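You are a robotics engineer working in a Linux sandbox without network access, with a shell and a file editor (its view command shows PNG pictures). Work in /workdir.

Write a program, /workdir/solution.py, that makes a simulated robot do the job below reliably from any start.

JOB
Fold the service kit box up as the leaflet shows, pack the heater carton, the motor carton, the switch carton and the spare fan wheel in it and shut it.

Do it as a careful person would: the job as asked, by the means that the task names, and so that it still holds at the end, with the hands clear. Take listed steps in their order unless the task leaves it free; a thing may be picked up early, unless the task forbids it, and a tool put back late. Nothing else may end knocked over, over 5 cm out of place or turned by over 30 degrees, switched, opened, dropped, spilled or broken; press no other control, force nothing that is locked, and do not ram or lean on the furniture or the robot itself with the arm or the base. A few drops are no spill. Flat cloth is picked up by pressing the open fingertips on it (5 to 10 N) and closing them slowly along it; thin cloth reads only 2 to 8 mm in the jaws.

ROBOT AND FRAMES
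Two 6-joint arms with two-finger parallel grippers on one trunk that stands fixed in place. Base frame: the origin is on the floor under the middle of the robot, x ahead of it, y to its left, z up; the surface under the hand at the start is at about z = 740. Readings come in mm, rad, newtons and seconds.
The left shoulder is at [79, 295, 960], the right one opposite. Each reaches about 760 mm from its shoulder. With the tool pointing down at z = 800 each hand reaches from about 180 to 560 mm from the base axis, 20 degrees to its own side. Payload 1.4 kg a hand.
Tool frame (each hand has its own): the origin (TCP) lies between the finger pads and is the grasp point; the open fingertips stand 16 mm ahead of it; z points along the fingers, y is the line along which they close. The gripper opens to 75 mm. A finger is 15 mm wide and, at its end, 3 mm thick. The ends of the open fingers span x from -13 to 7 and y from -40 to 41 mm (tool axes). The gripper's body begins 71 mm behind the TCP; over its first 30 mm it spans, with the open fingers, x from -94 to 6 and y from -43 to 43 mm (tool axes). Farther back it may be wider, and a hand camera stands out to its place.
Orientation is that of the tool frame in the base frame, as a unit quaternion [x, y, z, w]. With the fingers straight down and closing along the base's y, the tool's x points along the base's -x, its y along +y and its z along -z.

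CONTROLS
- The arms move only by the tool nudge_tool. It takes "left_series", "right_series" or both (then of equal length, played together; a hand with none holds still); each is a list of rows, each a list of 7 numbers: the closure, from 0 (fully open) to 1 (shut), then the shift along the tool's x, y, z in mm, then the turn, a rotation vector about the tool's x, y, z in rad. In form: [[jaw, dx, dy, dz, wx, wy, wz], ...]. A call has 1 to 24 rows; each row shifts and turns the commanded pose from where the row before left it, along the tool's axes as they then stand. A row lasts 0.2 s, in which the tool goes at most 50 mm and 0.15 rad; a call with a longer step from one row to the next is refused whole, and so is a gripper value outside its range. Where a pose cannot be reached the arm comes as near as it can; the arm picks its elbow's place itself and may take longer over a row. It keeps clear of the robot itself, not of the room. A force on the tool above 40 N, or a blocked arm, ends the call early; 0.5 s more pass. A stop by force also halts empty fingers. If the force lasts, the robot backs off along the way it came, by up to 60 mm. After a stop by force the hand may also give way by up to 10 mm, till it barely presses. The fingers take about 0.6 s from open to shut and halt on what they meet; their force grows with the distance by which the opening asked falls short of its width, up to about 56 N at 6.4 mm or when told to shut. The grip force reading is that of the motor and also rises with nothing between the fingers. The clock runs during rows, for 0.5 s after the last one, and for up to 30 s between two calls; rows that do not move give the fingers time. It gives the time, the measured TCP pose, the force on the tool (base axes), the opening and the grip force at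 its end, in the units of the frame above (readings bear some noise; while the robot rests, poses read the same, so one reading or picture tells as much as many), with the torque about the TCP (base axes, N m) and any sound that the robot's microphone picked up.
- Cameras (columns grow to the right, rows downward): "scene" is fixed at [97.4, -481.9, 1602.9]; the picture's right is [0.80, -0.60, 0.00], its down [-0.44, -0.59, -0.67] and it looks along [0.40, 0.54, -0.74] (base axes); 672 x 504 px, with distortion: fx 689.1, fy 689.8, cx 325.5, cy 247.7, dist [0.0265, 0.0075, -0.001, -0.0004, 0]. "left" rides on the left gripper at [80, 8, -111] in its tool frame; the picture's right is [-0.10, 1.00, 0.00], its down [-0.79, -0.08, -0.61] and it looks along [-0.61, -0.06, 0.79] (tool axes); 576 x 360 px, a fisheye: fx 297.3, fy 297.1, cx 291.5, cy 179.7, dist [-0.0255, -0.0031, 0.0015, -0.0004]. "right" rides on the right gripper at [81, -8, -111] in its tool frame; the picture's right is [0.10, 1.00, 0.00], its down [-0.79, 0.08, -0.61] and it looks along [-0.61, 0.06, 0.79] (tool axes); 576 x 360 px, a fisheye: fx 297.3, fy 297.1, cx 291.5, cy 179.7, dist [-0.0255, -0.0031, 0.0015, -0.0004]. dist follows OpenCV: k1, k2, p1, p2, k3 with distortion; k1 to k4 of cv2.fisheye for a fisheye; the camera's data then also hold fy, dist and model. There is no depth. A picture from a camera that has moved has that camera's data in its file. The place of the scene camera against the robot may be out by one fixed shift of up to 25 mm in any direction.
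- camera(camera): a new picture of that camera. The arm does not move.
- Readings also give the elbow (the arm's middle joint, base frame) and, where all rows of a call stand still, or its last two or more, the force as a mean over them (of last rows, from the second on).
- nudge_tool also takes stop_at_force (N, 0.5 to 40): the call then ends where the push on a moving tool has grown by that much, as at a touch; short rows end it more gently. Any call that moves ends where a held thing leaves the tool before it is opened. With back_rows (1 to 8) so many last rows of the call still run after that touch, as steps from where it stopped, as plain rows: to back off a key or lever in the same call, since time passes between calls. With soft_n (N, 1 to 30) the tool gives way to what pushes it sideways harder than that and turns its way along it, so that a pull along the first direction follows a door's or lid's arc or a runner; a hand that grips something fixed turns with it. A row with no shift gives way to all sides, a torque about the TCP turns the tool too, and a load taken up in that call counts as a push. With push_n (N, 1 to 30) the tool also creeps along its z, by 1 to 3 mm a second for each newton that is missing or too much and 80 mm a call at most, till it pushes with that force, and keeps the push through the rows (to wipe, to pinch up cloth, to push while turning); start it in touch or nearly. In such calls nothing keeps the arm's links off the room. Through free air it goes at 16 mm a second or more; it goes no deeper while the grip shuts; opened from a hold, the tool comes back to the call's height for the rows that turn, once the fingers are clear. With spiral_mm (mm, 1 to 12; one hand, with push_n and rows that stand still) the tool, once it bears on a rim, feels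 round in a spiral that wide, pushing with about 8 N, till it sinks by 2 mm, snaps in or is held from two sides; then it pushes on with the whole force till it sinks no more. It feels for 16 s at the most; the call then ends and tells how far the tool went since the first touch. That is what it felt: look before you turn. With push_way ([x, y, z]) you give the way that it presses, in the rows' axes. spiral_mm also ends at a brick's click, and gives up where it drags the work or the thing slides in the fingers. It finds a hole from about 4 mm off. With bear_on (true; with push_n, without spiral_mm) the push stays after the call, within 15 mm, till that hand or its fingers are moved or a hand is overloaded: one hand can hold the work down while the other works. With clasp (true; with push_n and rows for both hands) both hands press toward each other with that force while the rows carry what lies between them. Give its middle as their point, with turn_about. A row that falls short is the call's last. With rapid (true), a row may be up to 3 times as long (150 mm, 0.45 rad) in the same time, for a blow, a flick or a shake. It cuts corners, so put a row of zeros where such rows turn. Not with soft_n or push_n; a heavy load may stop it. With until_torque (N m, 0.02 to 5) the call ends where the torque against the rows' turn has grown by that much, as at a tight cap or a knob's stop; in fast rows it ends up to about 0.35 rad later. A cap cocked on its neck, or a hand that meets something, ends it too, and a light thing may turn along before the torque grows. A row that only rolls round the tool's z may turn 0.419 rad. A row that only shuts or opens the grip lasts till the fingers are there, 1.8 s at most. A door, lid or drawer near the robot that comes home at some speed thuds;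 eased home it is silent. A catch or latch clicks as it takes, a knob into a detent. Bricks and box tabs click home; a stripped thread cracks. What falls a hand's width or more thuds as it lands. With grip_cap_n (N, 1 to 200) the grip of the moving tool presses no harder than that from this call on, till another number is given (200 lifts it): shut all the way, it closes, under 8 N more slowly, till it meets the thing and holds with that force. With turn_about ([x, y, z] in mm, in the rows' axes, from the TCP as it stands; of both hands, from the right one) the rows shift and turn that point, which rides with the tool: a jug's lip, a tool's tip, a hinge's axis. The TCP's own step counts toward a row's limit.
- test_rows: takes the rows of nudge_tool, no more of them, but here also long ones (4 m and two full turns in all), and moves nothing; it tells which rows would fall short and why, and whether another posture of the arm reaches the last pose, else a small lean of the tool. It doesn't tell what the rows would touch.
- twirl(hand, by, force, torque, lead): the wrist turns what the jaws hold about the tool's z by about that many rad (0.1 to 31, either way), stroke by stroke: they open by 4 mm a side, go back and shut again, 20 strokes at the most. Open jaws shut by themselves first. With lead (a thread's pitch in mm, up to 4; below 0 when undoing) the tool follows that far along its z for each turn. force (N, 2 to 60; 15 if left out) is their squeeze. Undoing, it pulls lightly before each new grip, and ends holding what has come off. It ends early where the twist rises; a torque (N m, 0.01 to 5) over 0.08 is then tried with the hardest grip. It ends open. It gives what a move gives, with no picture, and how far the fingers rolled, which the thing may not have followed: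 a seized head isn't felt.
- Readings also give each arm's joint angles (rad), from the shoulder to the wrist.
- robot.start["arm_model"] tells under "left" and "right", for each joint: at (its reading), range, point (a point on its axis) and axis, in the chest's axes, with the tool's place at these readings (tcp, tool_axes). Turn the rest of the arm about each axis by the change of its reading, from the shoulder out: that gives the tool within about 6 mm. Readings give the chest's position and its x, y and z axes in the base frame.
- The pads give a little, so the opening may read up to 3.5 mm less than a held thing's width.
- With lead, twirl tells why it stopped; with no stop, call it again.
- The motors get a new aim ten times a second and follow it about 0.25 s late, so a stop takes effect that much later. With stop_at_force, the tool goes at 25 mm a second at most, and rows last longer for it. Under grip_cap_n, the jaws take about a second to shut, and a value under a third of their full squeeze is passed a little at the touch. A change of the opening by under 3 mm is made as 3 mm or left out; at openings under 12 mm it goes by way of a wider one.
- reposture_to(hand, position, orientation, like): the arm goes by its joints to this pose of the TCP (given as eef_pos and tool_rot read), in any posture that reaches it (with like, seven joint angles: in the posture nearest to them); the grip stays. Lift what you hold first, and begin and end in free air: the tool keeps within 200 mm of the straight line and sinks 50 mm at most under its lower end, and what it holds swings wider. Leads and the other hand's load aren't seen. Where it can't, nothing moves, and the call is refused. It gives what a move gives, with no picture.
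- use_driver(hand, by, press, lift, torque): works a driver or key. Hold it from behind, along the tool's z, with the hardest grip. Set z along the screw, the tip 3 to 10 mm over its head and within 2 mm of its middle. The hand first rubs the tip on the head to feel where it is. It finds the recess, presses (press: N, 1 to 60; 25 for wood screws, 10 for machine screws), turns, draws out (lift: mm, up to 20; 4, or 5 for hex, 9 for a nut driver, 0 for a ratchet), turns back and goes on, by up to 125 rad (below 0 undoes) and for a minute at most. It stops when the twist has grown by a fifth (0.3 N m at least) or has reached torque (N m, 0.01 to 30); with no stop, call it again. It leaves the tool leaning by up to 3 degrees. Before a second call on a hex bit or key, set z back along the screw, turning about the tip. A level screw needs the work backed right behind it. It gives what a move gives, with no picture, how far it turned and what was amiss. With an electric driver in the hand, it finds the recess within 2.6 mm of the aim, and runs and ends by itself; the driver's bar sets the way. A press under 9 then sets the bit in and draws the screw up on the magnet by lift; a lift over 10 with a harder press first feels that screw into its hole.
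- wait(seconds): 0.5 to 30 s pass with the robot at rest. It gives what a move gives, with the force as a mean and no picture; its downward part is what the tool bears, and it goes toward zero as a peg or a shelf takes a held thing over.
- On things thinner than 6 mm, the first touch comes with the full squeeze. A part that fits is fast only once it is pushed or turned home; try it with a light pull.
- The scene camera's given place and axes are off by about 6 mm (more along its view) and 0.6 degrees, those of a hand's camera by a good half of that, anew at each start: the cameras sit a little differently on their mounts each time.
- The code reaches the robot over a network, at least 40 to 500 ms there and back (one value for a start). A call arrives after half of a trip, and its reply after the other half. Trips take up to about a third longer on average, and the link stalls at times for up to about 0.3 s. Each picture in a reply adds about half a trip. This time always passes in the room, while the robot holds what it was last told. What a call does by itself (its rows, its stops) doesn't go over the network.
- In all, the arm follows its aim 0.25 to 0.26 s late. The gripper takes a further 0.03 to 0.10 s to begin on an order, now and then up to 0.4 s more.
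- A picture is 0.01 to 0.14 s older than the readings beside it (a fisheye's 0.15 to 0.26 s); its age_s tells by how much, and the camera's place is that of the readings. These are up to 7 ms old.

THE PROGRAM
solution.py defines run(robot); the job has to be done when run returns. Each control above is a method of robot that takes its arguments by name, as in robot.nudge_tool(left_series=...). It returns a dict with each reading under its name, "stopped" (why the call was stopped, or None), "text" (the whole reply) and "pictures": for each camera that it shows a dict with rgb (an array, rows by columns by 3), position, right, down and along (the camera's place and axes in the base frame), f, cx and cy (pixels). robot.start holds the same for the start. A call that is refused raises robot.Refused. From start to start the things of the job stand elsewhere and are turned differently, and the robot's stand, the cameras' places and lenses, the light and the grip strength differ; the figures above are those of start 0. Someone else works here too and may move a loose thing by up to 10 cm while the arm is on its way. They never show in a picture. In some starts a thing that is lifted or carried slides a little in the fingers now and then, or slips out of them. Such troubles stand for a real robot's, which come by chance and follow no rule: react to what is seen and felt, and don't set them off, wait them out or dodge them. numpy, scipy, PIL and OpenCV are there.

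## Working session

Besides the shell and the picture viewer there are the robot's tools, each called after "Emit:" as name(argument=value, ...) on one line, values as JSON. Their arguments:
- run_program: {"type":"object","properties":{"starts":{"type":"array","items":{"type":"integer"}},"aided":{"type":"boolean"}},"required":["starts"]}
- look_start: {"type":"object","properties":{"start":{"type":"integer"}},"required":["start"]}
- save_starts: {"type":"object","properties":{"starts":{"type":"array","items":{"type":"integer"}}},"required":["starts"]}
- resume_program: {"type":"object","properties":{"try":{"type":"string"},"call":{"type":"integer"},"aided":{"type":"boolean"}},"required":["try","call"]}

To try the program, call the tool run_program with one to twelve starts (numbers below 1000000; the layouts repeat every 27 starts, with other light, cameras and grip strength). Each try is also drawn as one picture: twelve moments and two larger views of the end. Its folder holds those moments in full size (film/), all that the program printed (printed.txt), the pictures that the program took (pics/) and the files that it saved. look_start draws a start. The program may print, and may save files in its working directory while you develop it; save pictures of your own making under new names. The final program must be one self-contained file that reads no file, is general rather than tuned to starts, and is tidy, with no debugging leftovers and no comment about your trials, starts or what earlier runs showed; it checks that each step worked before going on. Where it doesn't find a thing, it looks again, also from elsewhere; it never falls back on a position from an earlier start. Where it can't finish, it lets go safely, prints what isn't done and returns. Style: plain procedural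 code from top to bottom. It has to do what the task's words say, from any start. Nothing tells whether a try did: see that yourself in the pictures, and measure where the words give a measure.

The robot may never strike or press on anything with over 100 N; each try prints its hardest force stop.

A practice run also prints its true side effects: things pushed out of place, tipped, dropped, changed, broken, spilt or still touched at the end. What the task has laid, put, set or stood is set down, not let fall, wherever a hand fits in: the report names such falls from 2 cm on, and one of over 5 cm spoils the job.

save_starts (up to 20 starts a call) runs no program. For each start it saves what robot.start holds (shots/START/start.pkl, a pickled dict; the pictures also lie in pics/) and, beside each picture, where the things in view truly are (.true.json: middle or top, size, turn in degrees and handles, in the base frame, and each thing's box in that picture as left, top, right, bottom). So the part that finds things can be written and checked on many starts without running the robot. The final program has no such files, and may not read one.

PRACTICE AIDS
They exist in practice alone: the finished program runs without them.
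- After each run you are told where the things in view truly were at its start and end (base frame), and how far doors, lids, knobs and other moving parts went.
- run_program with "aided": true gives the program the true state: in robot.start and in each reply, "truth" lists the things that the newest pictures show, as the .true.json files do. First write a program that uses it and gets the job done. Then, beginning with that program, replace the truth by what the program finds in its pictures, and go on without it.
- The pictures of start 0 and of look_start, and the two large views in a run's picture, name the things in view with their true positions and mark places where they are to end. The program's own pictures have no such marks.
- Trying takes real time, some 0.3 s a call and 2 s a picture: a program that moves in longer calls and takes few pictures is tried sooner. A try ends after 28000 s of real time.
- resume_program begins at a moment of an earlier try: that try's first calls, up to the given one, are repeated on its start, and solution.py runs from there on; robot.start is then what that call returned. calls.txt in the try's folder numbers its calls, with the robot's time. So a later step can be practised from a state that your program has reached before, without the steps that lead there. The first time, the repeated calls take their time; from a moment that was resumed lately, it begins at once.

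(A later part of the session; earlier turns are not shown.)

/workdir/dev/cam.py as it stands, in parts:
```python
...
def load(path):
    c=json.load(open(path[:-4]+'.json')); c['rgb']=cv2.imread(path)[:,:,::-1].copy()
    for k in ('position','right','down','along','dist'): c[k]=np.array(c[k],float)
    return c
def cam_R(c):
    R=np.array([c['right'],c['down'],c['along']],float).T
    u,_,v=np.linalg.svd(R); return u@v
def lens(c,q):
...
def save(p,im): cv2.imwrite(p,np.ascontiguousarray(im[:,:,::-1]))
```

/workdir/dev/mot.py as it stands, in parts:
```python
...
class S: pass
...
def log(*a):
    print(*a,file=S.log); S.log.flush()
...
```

View /workdir/v/leaf.png

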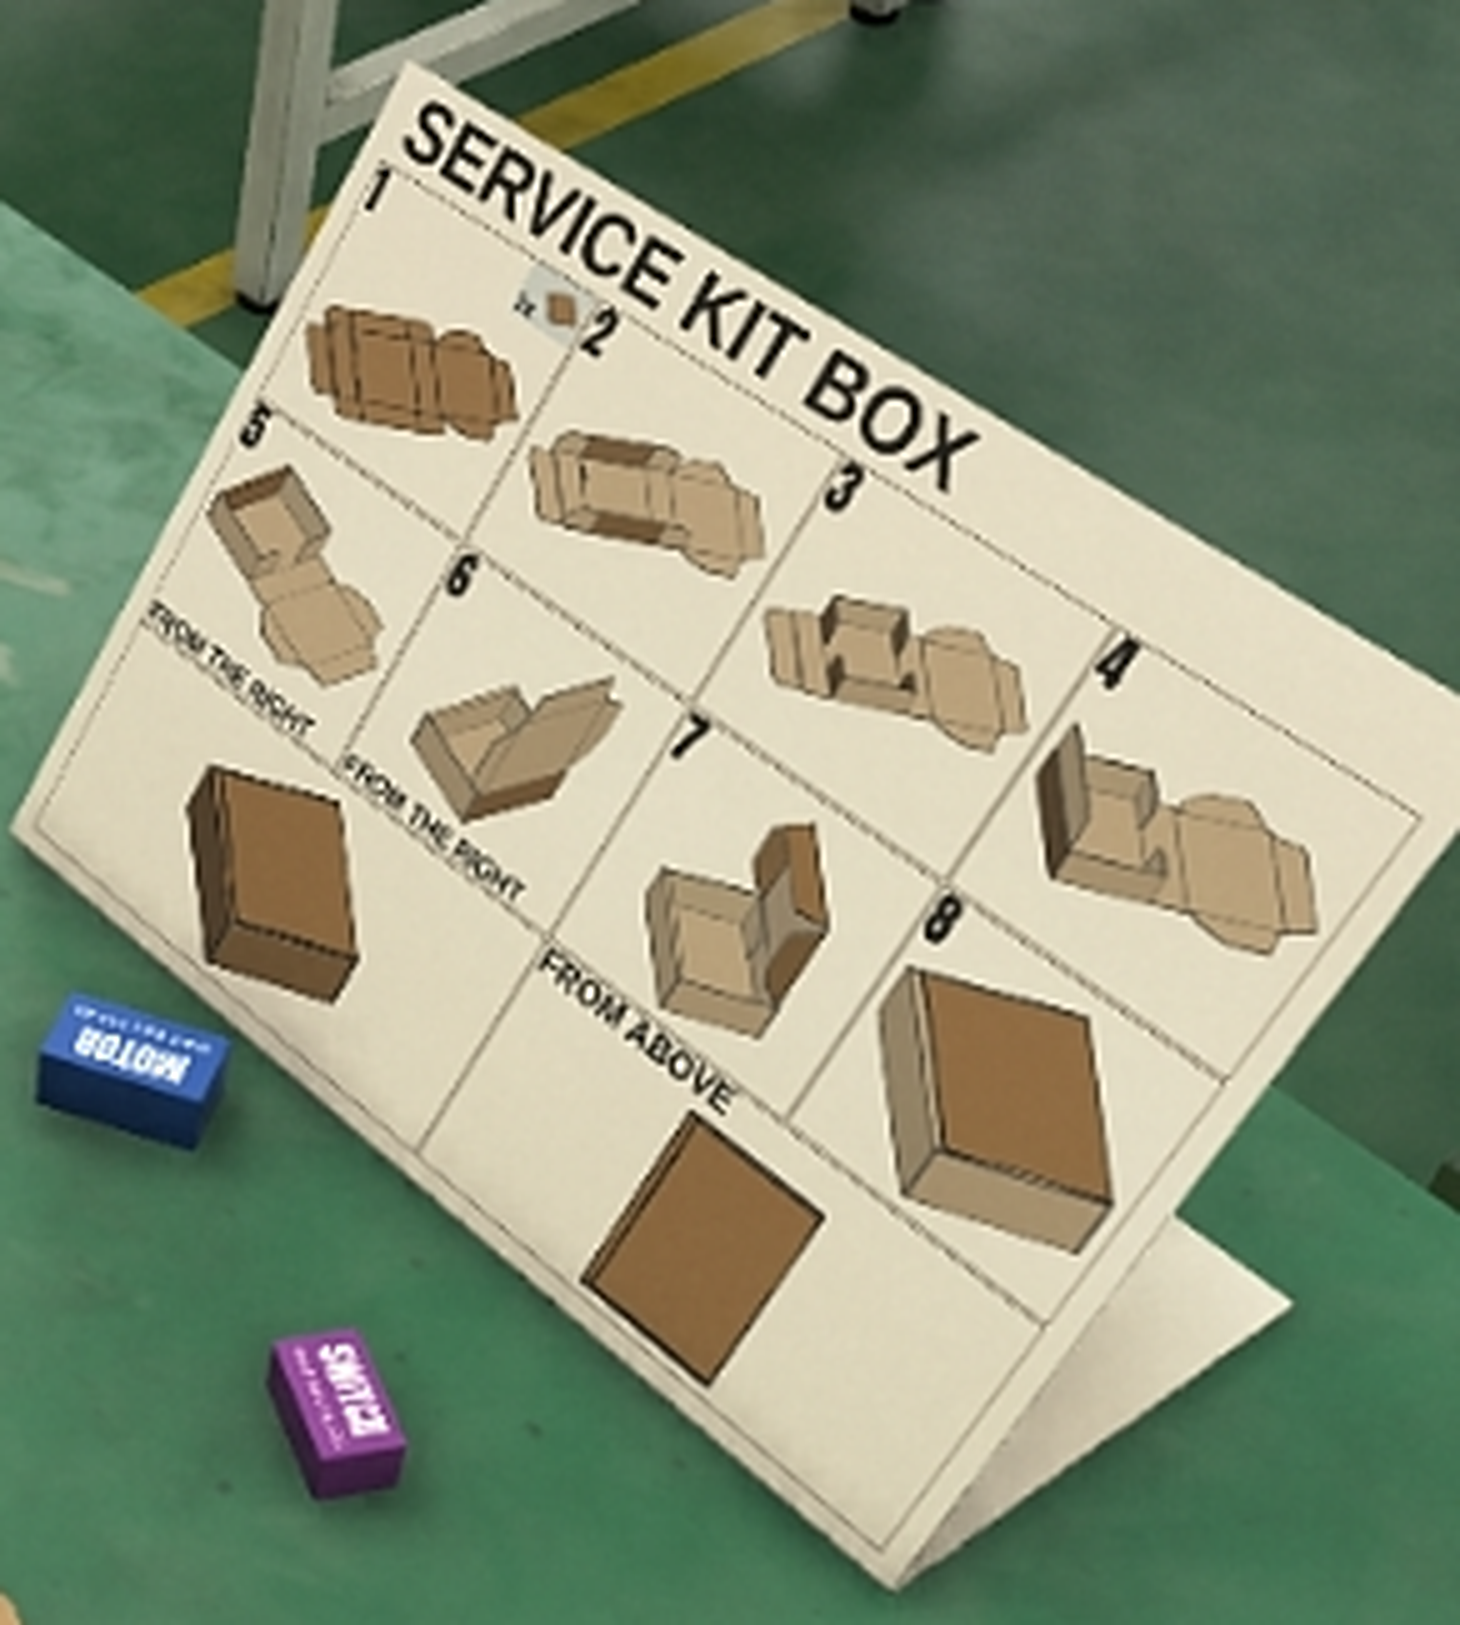

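```bash
cd /workdir; cat runs/013*/log.txt | cut -c1-200 | head -60; cat runs/011*/calls.txt | head -16 | cut -c1-150; head -c 1500 runs/011*/log.txt; python3 dev/sheet.py 13 3 0.7 film 0,3,6,8,10,11
```

```text
#1 over l:[284,211,811] e[-2,1,1] F[-2,-2,-1] o75 r:[388,114,784] e[0,0,0] F[1,0,1] o0 | 396 168 742 y163 t0 
#2 over l:[286,211,754] e[1,1,2] F[-1,0,2] o75 r:[387,114,783] e[0,0,-1] F[-1,1,1] o0 | 396 168 742 y163 t0 
#3 press l:[286,211,754] e[1,1,2] F[0,0,1] o75 r:[391,118,766] e[3,4,28] F[-3,-5,10] o0 | 399 172 741 y163 t0 
#4 press l:[286,211,754] e[1,1,2] F[0,0,2] o75 r:[397,125,765] e[10,11,44] F[-6,-6,15] o0 | 405 180 741 y163 t0 
#5 s0 l:[310,217,751] e[0,1,2] F[-2,-1,2] o75 | 405 180 741 y163 t0 
#6 s8 l:[309,217,756] e[-3,1,-1] F[1,-1,-3] o75 | 405 180 741 y163 t0 rs=1
#7 s8 l:[309,217,757] e[-5,2,-3] F[0,0,-1] o75 | 405 180 741 y163 t0 rs=2
#8 s16 l:[309,218,763] e[-10,3,-5] F[-2,0,-2] o75 | 406 181 741 y163 t0 rs=4
#9 s16 l:[310,218,764] e[-13,4,-7] F[-2,1,-4] o75 | 407 181 741 y163 t0 rs=5
#10 s26 l:[313,220,770] e[-18,8,-10] F[-2,1,-4] o75 | 411 183 741 y162 t0 rs=8
#11 s26 l:[315,220,772] e[-22,11,-12] F[-3,3,-2] o75 | 412 184 742 y162 t0 rs=9
#12 s38 l:[325,220,780] e[-25,11,-14] F[-3,2,-4] o75 | 423 186 746 y162 t4 rs=12 bw=4 lbe=4 rbe=3
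#13 s38 l:[326,220,781] e[-28,11,-15] F[-4,3,-3] o75 | 423 186 746 y162 t4 rs=14 bw=4 lbe=4 rbe=3
#15 back l:[282,234,781] e[-1,1,0] F[2,-1,0] o75 | 424 187 741 y161 t0 lbe=1 rbe=1
#16 wait l:[282,234,781] e[-1,1,0] F[1,-1,-1] o75 | 424 187 741 y161 t0 lbe=1 rbe=1
#17 fwd l:[320,222,784] e[-1,1,2] F[-4,3,1] o75 | 424 187 741 y161 t0 lbe=1 rbe=1
#18 s50 l:[349,223,789] e[-1,1,2] F[-2,-1,1] o75 | 424 187 741 y161 t0 lbe=1 rbe=1
#19 s65 l:[359,220,797] e[-1,3,2] F[2,1,-2] o75 | 424 187 741 y161 t0 lbe=1 rbe=1
#20 s80 l:[363,216,800] e[-2,2,1] F[-1,1,-1] o75 | 424 187 741 y161 t0 lbe=1 rbe=1
#22 back l:[320,231,801] e[-1,1,0] F[4,-2,-2] o75 | 424 187 741 y161 t0 lbe=1 rbe=1
#23 wait l:[319,231,801] e[-1,1,0] F[1,0,0] o75 | 424 187 741 y161 t0 lbe=1 rbe=1
#24 fwd l:[358,220,802] e[-1,2,2] F[-3,1,1] o75 | 424 187 741 y161 t0 lbe=1 rbe=1
#25 s95 l:[371,214,802] e[-2,2,3] F[-2,0,1] o75 | 424 187 741 y161 t0 lbe=1 rbe=1
#26 s110 l:[379,212,799] e[-2,3,2] F[-2,0,1] o75 | 424 188 741 y161 t0 lbe=1 rbe=1
#28 back l:[336,227,799] e[-1,1,0] F[2,-1,-1] o75 | 425 188 741 y161 t0 lbe=1 rbe=1
#29 wait l:[335,226,799] e[-1,1,0] F[1,-1,-1] o75 | 425 188 741 y161 t0 lbe=1 rbe=1
#30 fwd l:[373,216,801] e[-2,2,2] F[-4,1,0] o75 | 425 188 741 y161 t0 lbe=1 rbe=1
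#31 s125 l:[387,211,796] e[-2,3,2] F[-1,1,0] o75 | 425 188 741 y161 t0 lbe=1 rbe=1
#32 s140 l:[394,208,790] e[-3,2,2] F[-2,-1,1] o75 | 425 188 741 y161 t0 lbe=1 rbe=1
#34 back l:[350,223,790] e[-1,2,0] F[3,-1,-3] o75 | 425 188 741 y161 t0 lbe=1 rbe=1
#35 wait l:[350,223,790] e[-1,2,-1] F[0,0,-1] o75 | 425 188 741 y161 t0 lbe=1 rbe=1
#36 fwd l:[388,212,792] e[-1,2,2] F[-2,1,1] o75 | 425 188 741 y161 t0 lbe=1 rbe=1
#37 rel l:[350,222,789] e[-1,1,-1] F[2,0,-1] o75 | 425 188 741 y161 t0 lbe=1 rbe=1
#38 wait l:[349,222,789] e[-2,1,-1] F[1,0,0] o75 | 425 189 741 y161 t0 lbe=1 rbe=1
1 2.8 s nudge_tool
2 4.2 s nudge_tool
3 5.4 s nudge_tool
4 6.6 s nudge_tool
5 8.4 s nudge_tool
6 10.2 s nudge_tool
7 12.0 s nudge_tool
8 13.0 s nudge_tool
9 14.0 s nudge_tool
10 15.2 s nudge_tool
11 18.6 s nudge_tool
12 24.7 s nudge_tool
13 25.5 s nudge_tool
14 26.7 s nudge_tool
15 29.1 s nudge_tool
#1 over l:[453,109,782] e[-1,0,1] F[-7,4,0] o0 | 467 147 741 y162 t0 
#2 press l:[455,108,773] e[2,-1,4] F[0,0,0] o0 | 467 147 741 y162 t0 
#3 press l:[455,109,762] e[1,0,4] F[-4,2,2] o0 | 467 147 741 y162 t0 
#4 press l:[455,108,760] e[1,-1,12] F[-1,1,4] o0 | 467 147 741 y162 t0 
#5 rel l:[441,112,760] e[21,-8,12] F[4,-2,2] o0 | 458 151 741 y162 t0 
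#6 rel l:[411,121,760] e[24,-10,12] F[6,-2,3] o0 | 431 158 741 y163 t0 
#7 rel l:[381,129,760] e[26,-12,12] F[4,-2,4] o0 | 405 165 741 y163 t0 
#8 rel l:[374,132,760] e[26,-12,12] F[5,-2,3] o0 | 398 167 741 y163 t0 
#9 relax l:[373,133,766] e[-1,1,1] F[-3,1,0] o0 | 396 168 742 y163 t0 
#10 rel l:[373,133,823] e[-1,2,-2] F[1,0,-1] o0 | 396 168 742 y163 t0 
#11 over l:[242,198,815] e[0,-1,0] F[3,0,-1] o0 r:[359,-486,950] e[0,0,0] F[0,0,-1] o75 | 396 168 742 y163 t0 
#13 over l:[242,199,815] e[0,-1,0] F[1,0,0] o0 r:[386,112,856] e[0,0,1] F[-6,-5,0] o0 | 396 168 742 y163 t0 
#14 over l:[242,199,815] e[0,-1,0] F[1,0,0] o0 r:[387,114,784] e[1,3,4] F[3,3,1] o0 | 396 168 742 y163 t0 
   MARGIN over left -0.01 [ 0.29  0.27  3.07 -0.64 -0.    1.56]
#15 over l:[242,199,772] e[0,0,0] F[-1,0,1] o0 r:[387,114,783] e[1,2,4] F[0,0,1] o0 | 396 168 742 y163 t0 
      >> left hand out of reach, approached as far as the arm can: row 9 (row 9: the arm would meet the robot's body; short by 6.0 mm and 0.0 rad)
6 (560, 1344, 3)
```

View /workdir/v/s.png

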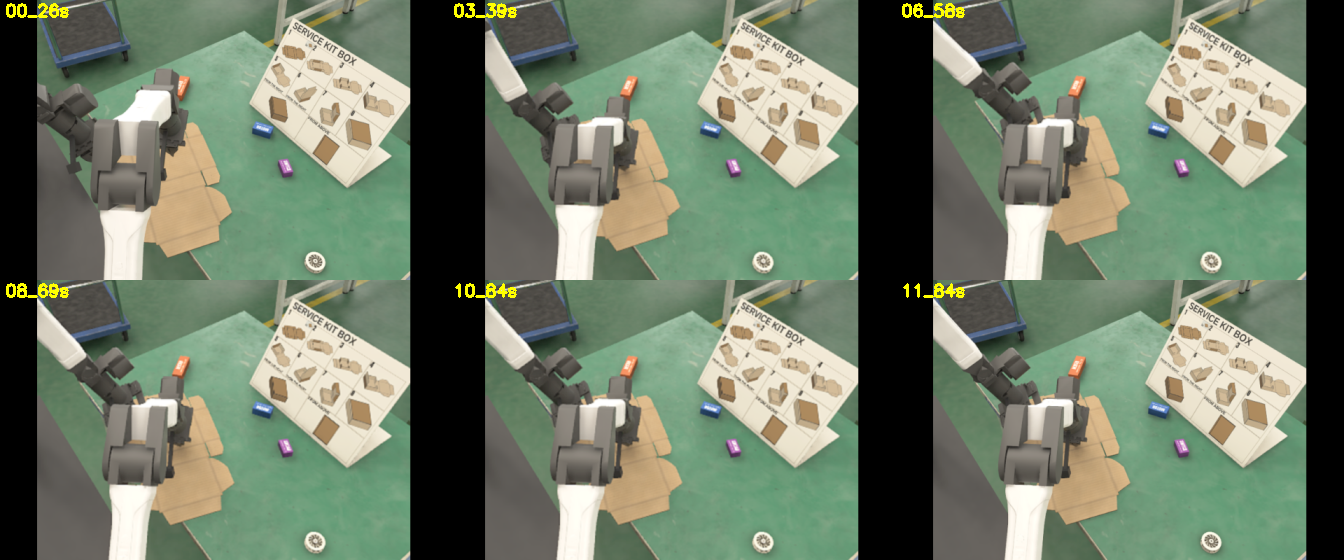

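```bash
cd /workdir; python3 -c "
import cv2,numpy as np,sys
sys.path.insert(0,'dev')
from cam import *
a=load('runs/004_start5/pics/009_left.png'); b=load('shots/5/pics/000_right.png')
im=np.vstack([a['rgb'],b['rgb']]); im=(255*(im/255.)**0.7).astype(np.uint8)
save('v/a.png',cv2.resize(im,None,fx=2,fy=2,interpolation=cv2.INTER_CUBIC))
import pickle; s=pickle.load(open('shots/5/start.pkl','rb')); print(s.keys()); print({k:v for k,v in s['pictures']['left'].items() if k!='rgb'})
"
```

```text
dict_keys(['stopped', 'text', 'time_s', 'left_eef_pos', 'left_tool_rot', 'left_force', 'left_ft_torque', 'left_opening', 'left_finger_force', 'left_joint angles', 'left_elbow', 'right_eef_pos', 'right_tool_rot', 'right_force', 'right_ft_torque', 'right_opening', 'right_finger_force', 'right_joint angles', 'right_elbow', 'chest position', 'chest axes', 'pictures', 'arm_model'])
{'position': array([ 180.9,   85.4, 1110.5]), 'right': array([ 0.1011,  0.9948, -0.0052]), 'down': array([ 0.7879, -0.077 ,  0.611 ]), 'along': array([ 0.6074, -0.0659, -0.7916]), 'f': 297.3, 'cx': 291.5, 'cy': 179.7, 'fy': 297.1, 'dist': array([-0.0255, -0.0031,  0.0015, -0.0004]), 'model': 'fisheye', 'age_s': 0.212}
```

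View /workdir/v/a.png

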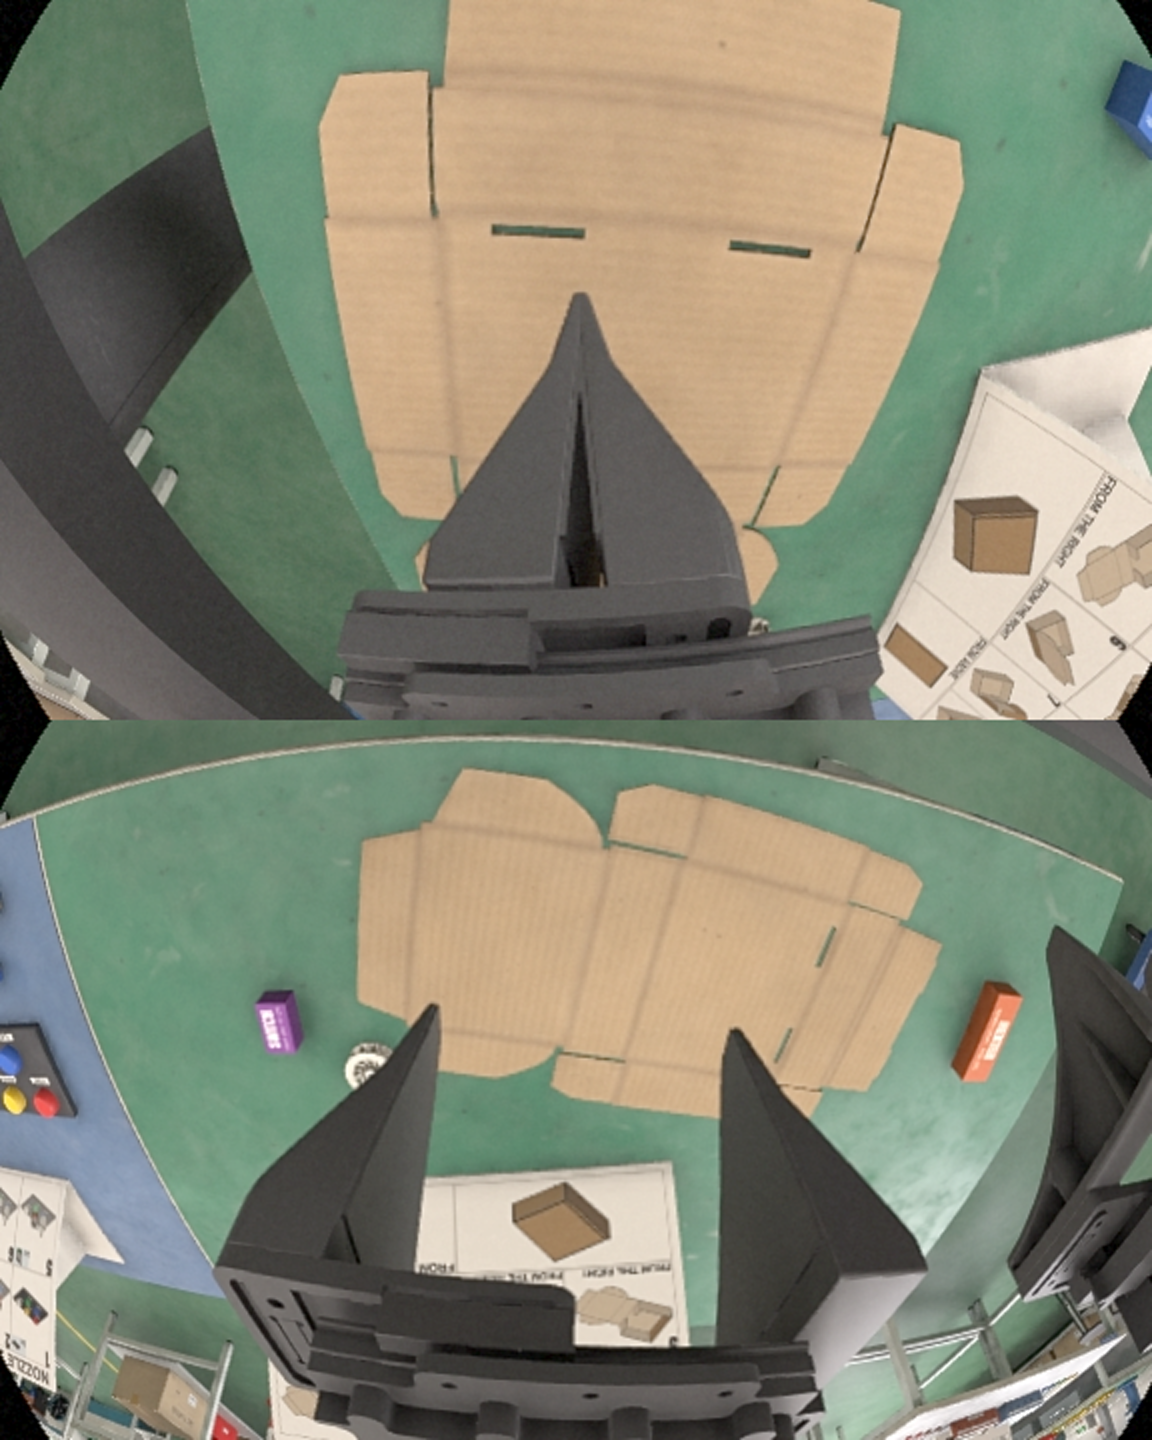

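```bash
cd /workdir; cat > dev/t2.py <<'E'
import sys; sys.path.insert(0,'/workdir/dev')
from cam import *; from kin import *
tiles=[]
for s in range(0,27,2):
    st=pickle.load(open(f'shots/{s}/start.pkl','rb'))
    row=[]
    for h in ('left','right'):
        c=st['pictures'][h]; R=Ro.from_quat(st[h+'_tool_rot']).as_matrix(); p=np.array(st[h+'_eef_pos'])
        Rc=R.T@cam_R(c); pc=R.T@(c['position']-p)
        if s<8: print(s,h,np.round(pc,1),np.round(Rc.T.ravel(),3),c['f'],c['cx'],c['cy'],st[h+'_opening'])
        Y,Z=np.meshgrid(np.arange(-60,60,.25),np.arange(30,-20,-.25))
        uv=lens(c,(np.stack([Y*0+6,Y,Z],-1)-pc)@Rc).astype(np.float32)
        im=cv2.remap(c['rgb'],uv[...,0],uv[...,1],cv2.INTER_CUBIC); im=(255*(im/255.)**0.7).astype(np.uint8)
        for y in (-37.5,37.5): cv2.drawMarker(im,(int((y+60)*4),int((30-16)*4)),(255,0,0),0,9)
        row.append(np.hstack([im[20:140,20:160],im[20:140,320:460]]))
    tiles.append(np.hstack(row))
save('v/a.png',np.hstack([np.vstack(tiles[:7]),np.vstack(tiles[7:])]))
E
python3 dev/t2.py
```

```text
0 left [  80.     8.2 -110.8] [-0.099  0.995 -0.    -0.788 -0.078 -0.611 -0.608 -0.06   0.792] 297.3 291.5 179.7 75.0
0 right [  80.4   -7.4 -111.7] [ 0.096  0.995 -0.002 -0.788  0.075 -0.611 -0.608  0.06   0.792] 297.3 291.5 179.7 75.0
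2 left [  80.2    7.7 -110.8] [-0.097  0.995 -0.001 -0.788 -0.077 -0.611 -0.608 -0.058  0.792] 297.3 291.5 179.7 74.9
2 right [  80.    -7.4 -111.2] [ 0.099  0.995 -0.001 -0.787  0.078 -0.612 -0.609  0.061  0.791] 297.3 291.5 179.7 74.9
4 left [  80.8    7.8 -110.5] [-0.098  0.995  0.001 -0.787 -0.077 -0.612 -0.609 -0.061  0.791] 297.3 291.5 179.7 75.1
4 right [  80.    -8.2 -112.1] [ 0.097  0.995  0.    -0.787  0.077 -0.612 -0.609  0.059  0.791] 297.3 291.5 179.7 75.1
6 left [  80.6    8.1 -111.1] [-0.096  0.995  0.002 -0.788 -0.075 -0.611 -0.608 -0.06   0.791] 297.3 291.5 179.7 75.0
6 right [  80.4   -8.4 -111.3] [ 0.099  0.995  0.    -0.787  0.078 -0.612 -0.609  0.06   0.791] 297.3 291.5 179.7 75.0
```

View /workdir/v/a.png

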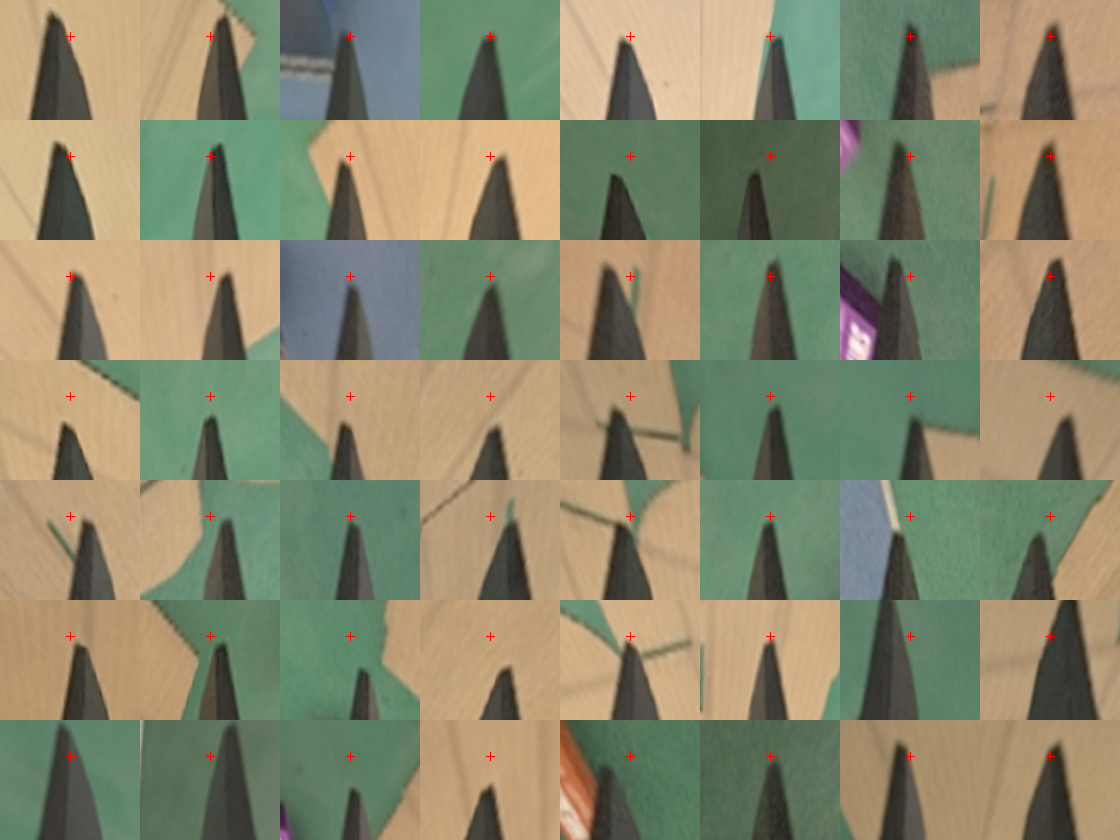

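```bash
cd /workdir; cat > dev/t3.py <<'E'
import sys; sys.path.insert(0,'/workdir/dev')
from cam import *; from kin import *
from scipy.ndimage import map_coordinates, gaussian_filter
D=[]
for s in range(27):
    st=pickle.load(open(f'shots/{s}/start.pkl','rb'))
    for h in ('left','right'):
        c=st['pictures'][h]; R=Ro.from_quat(st[h+'_tool_rot']).as_matrix(); p=np.array(st[h+'_eef_pos'])
        D.append((s,h,c,R.T@cam_R(c),R.T@(c['position']-p)))
for h in ('left','right'):
    print(h,np.round(np.mean([d[4] for d in D if d[1]==h],0),2),np.round(np.std([d[4] for d in D if d[1]==h],0),2),np.round(Ro.from_matrix([d[3] for d in D if d[1]==h]).mean().as_matrix().T,4).tolist())
Z=np.array([15.,14,12,10,8,6,4,2,0,-3,-6,-10,-14,-18,-22,-26,-30,-35,-40,-45])
T=np.interp(-Z,[-16,0,45],[2.3,6,29]); ZF=np.array([10.,6,2,-2,-6,-10,-15,-20,-25,-30,-35,-40]); XF=np.interp(-ZF,[-16,55],[-3,-85]); tipz=16
def model(T,XF,tipz):
    P=[];Tn=[];N=[];I=[]
    for sg in (1,-1):
        for i,z in enumerate(Z): P.append([5,sg*(37.5+T[i]),z]); Tn.append([0,sg*np.gradient(T,Z)[i],1]); N.append([0,sg,0]); I.append(i)
        for i,z in enumerate(ZF): P.append([XF[i],sg*37.5,z]); Tn.append([np.gradient(XF,ZF)[i],0,1]); N.append([-1,0,0]); I.append(len(Z)+i)
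        for k in (.9,1.1,1.3): P.append([5,sg*(37.5+k),tipz]); Tn.append([0,1,0]); N.append([0,0,1]); I.append(len(Z)+len(ZF))
    return np.array(P),np.array(Tn),np.array(N),np.array(I)
def fit(c,R0,p0,M):
    P,Tn,N,I=M; im=c['rgb'].astype(np.float32); g=gaussian_filter(np.log(im.max(2)+10),0.6); lin=gaussian_filter(im.max(2),.5)
    f=lambda x,X:lens(c,(X-p0-x[3:])@(Ro.from_rotvec(x[:3]).as_matrix()@R0))
    x=np.zeros(6)
    def normals(x):
        u=f(x,P); t=f(x,P+Tn*.1)-u; n=np.c_[t[:,1],-t[:,0]]; n/=np.linalg.norm(n,axis=1)[:,None]; n*=np.sign(((f(x,P+N*.1)-u)*n).sum(1))[:,None]; return u,n
    best=-1e9
    for a in np.arange(-12,12.1,1.5):
      for b in np.arange(-12,12.1,1.5):
        for d in (-6,0,6):
            y=np.r_[0,0,0,R0@[a,b,d]]; u,n=normals(y); S=lambda q:map_coordinates(g,q.T[::-1],order=1)
            sc=np.clip(S(u+2.5*n)-S(u-2*n),-.5,.5).sum()
            if sc>best: best,x=sc,y
    for rg in (6,3,2):
        u,n=normals(x); s=np.arange(-rg,rg+.01,.1); smp=lambda d:map_coordinates(lin,[(u[:,1,None]+n[:,1,None]*(s+d)),(u[:,0,None]+n[:,0,None]*(s+d))],order=1)
        sc=smp(.75)-smp(-.75); k=sc.argmax(1); good=(sc.max(1)>12)&(k>0)&(k<len(s)-1); tg=u+n*s[k][:,None]
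        for it in range(4):
            r=((f(x,P)-tg)*n).sum(1); J=np.array([(((f(x+e,P)-tg)*n).sum(1)-r)/e.sum() for e in np.diag([1e-4]*3+[1e-2]*3)]).T
            w=good/(1+(r/(rg/4))**2)/.4**2; L=np.diag([1/.005**2]*3+[1/3.**2]*3)
            x=x-np.linalg.solve(J.T@(J*w[:,None])+L,J.T@(w*r)+L@x)
    sens=((f(x,P+N*.1)-f(x,P))*n).sum(1)/.1
    return x,-r/sens,good,r
for it in range(5):
    M=model(T,XF,tipz); X=[];E=[];Q=[]
    for s,h,c,R0,p0 in D[::1 if it==4 else 2+it%2]:
        x,e,good,r=fit(c,R0,p0,M); q=(good&(abs(r)<1)).mean(); Q.append(q)
        if good.mean()>.7: X.append(x); E.append(np.where(good,e,np.nan))
    E=np.array(E); X=np.array(X); d=np.array([np.nanmedian(E[:,M[3]==i]) for i in range(M[3].max()+1)]); d=np.nan_to_num(d)
    T=T+d[:len(Z)]; XF=XF-d[len(Z):-1]
    print(len(X),np.round(np.median(Q),2),'mean',np.round(np.degrees(X.mean(0)[:3]),2),np.round(X.mean(0)[3:],2),'sd',np.round(X.std(0)[3:],1),'tip',round(d[-1],2))
print(np.round(T,1).tolist(),np.round(XF,1).tolist())
E
time python3 dev/t3.py 2>&1 | grep -v Warn
```

```text
left [  80.3     7.92 -110.62] [0.3  0.28 0.16] [[-0.0974, 0.9952, 0.0003], [-0.787, -0.0769, -0.6121], [-0.6092, -0.0598, 0.7907]]
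right [  80.49   -7.78 -111.61] [0.46 0.37 0.23] [[0.0975, 0.9952, 0.0004], [-0.7867, 0.0773, -0.6125], [-0.6096, 0.0595, 0.7905]]
Traceback (most recent call last):
  File "/workdir/dev/t3.py", line 48, in <module>
    E=np.array(E); X=np.array(X); d=np.array([np.nanmedian(E[:,M[3]==i]) for i in range(M[3].max()+1)]); d=np.nan_to_num(d)
                                                           ~^^^^^^^^^^^
IndexError: too many indices for array: array is 1-dimensional, but 2 were indexed
real	0m4.256s
user	0m4.321s
sys	0m0.097s
```

```bash
cd /workdir; cat > dev/t4.py <<'E'
import sys; sys.path.insert(0,'/workdir/dev')
from cam import *; from kin import *
ims=[]
for s,h in ((5,'right'),(8,'left')):
    st=pickle.load(open(f'shots/{s}/start.pkl','rb'))
    c=st['pictures'][h]; R=Ro.from_quat(st[h+'_tool_rot']).as_matrix(); p=np.array(st[h+'_eef_pos'])
    Rc=R.T@cam_R(c); pc=R.T@(c['position']-p)
    Y,Z=np.meshgrid(np.arange(-80,80,.2),np.arange(25,-75,-.2))
    uv=lens(c,(np.stack([Y*0+5,Y,Z],-1)-pc)@Rc).astype(np.float32)
    im=cv2.remap(c['rgb'],uv[...,0],uv[...,1],cv2.INTER_CUBIC); im=(255*(im/255.)**0.55).astype(np.uint8)
    for y in range(-70,80,10): cv2.line(im,((y+80)*5,0),((y+80)*5,500),(255,0,0) if y else (0,0,255),1)
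    for z in range(20,-75,-10): cv2.line(im,(0,(25-z)*5),(800,(25-z)*5),(255,0,0) if z else (0,0,255),1)
    X,Z=np.meshgrid(np.arange(-100,20,.2),np.arange(25,-75,-.2))
    uv=lens(c,(np.stack([X,X*0+37.5*(1 if h=='right' else -1),Z],-1)-pc)@Rc).astype(np.float32)
    i2=cv2.remap(c['rgb'],uv[...,0],uv[...,1],cv2.INTER_CUBIC); i2=(255*(i2/255.)**0.55).astype(np.uint8)
    for y in range(-90,20,10): cv2.line(i2,((y+100)*5,0),((y+100)*5,500),(255,0,0) if y else (0,0,255),1)
    for z in range(20,-75,-10): cv2.line(i2,(0,(25-z)*5),(800,(25-z)*5),(255,0,0) if z else (0,0,255),1)
    ims.append(np.hstack([im,i2]))
save('v/a.png',np.vstack(ims))
E
python3 dev/t4.py
```

```text
(no output)
```

View /workdir/v/a.png

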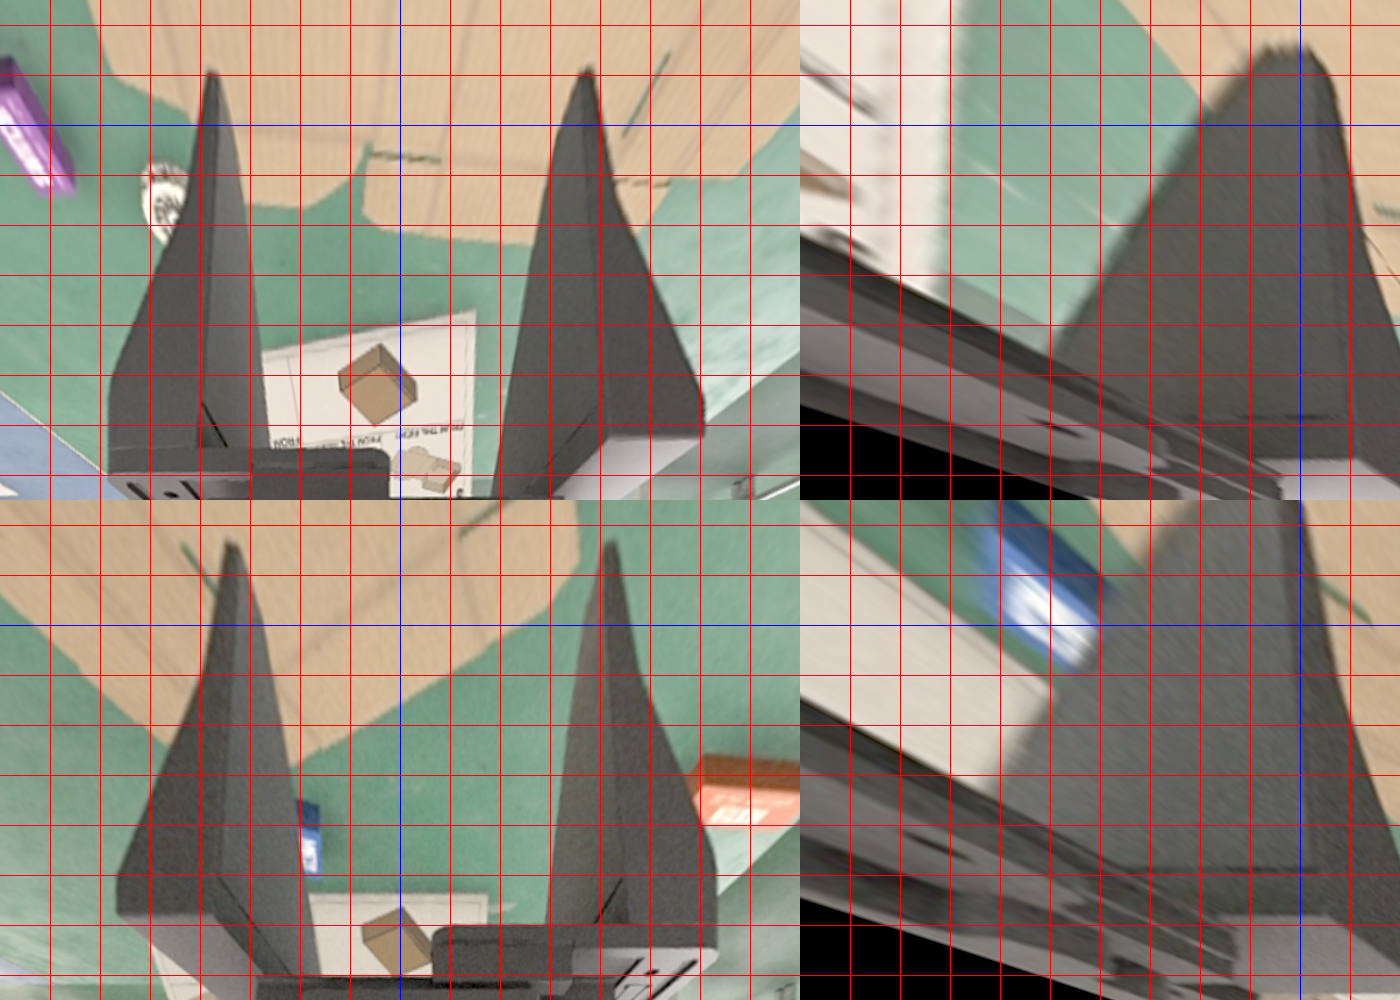

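```bash
cd /workdir; sed -i 's/T=np.interp(-Z,\[-16,0,45\],\[2.3,6,29\])/T=np.interp(-Z,[-16,8,50],[1.8,6.5,23])/; s/XF=np.interp(-ZF,\[-16,55\],\[-3,-85\])/XF=np.interp(-ZF,[-10,0,40],[-11,-19,-48])/; s/if good.mean()>.7/if good.mean()>.6/' dev/t3.py; time python3 dev/t3.py 2>&1 | grep -v Warn
```

```text
left [  80.3     7.92 -110.62] [0.3  0.28 0.16] [[-0.0974, 0.9952, 0.0003], [-0.787, -0.0769, -0.6121], [-0.6092, -0.0598, 0.7907]]
right [  80.49   -7.78 -111.61] [0.46 0.37 0.23] [[0.0975, 0.9952, 0.0004], [-0.7867, 0.0773, -0.6125], [-0.6096, 0.0595, 0.7905]]
27 0.9 mean [-0.01 -0.12  0.05] [-1.71 -0.12  2.18] sd [2.8 1.8 3.1] tip -0.35
18 0.96 mean [-0.08 -0.01  0.07] [-2.24 -1.03  2.3 ] sd [2.7 2.4 3.3] tip -0.16
27 0.96 mean [-0.11 -0.01  0.1 ] [-1.97 -0.12  2.33] sd [2.9 1.8 3.2] tip -0.09
18 0.96 mean [-0.09  0.03  0.06] [-2.31 -1.06  2.36] sd [2.7 2.4 3.3] tip -0.05
54 0.96 mean [-0.09  0.    0.02] [-1.62 -0.54  2.25] sd [2.7 2.1 3.2] tip -0.02
[2.4, 2.6, 3.0, 3.3, 3.7, 4.0, 4.4, 4.7, 5.1, 5.6, 6.2, 6.9, 8.4, 10.1, 11.8, 13.4, 15.1, 17.2, 19.3, 21.3] [-13.6, -16.9, -20.2, -22.7, -25.2, -27.7, -30.7, -34.0, -37.0, -40.1, -44.6, -48.1]
real	0m20.472s
user	0m20.561s
sys	0m0.052s
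```

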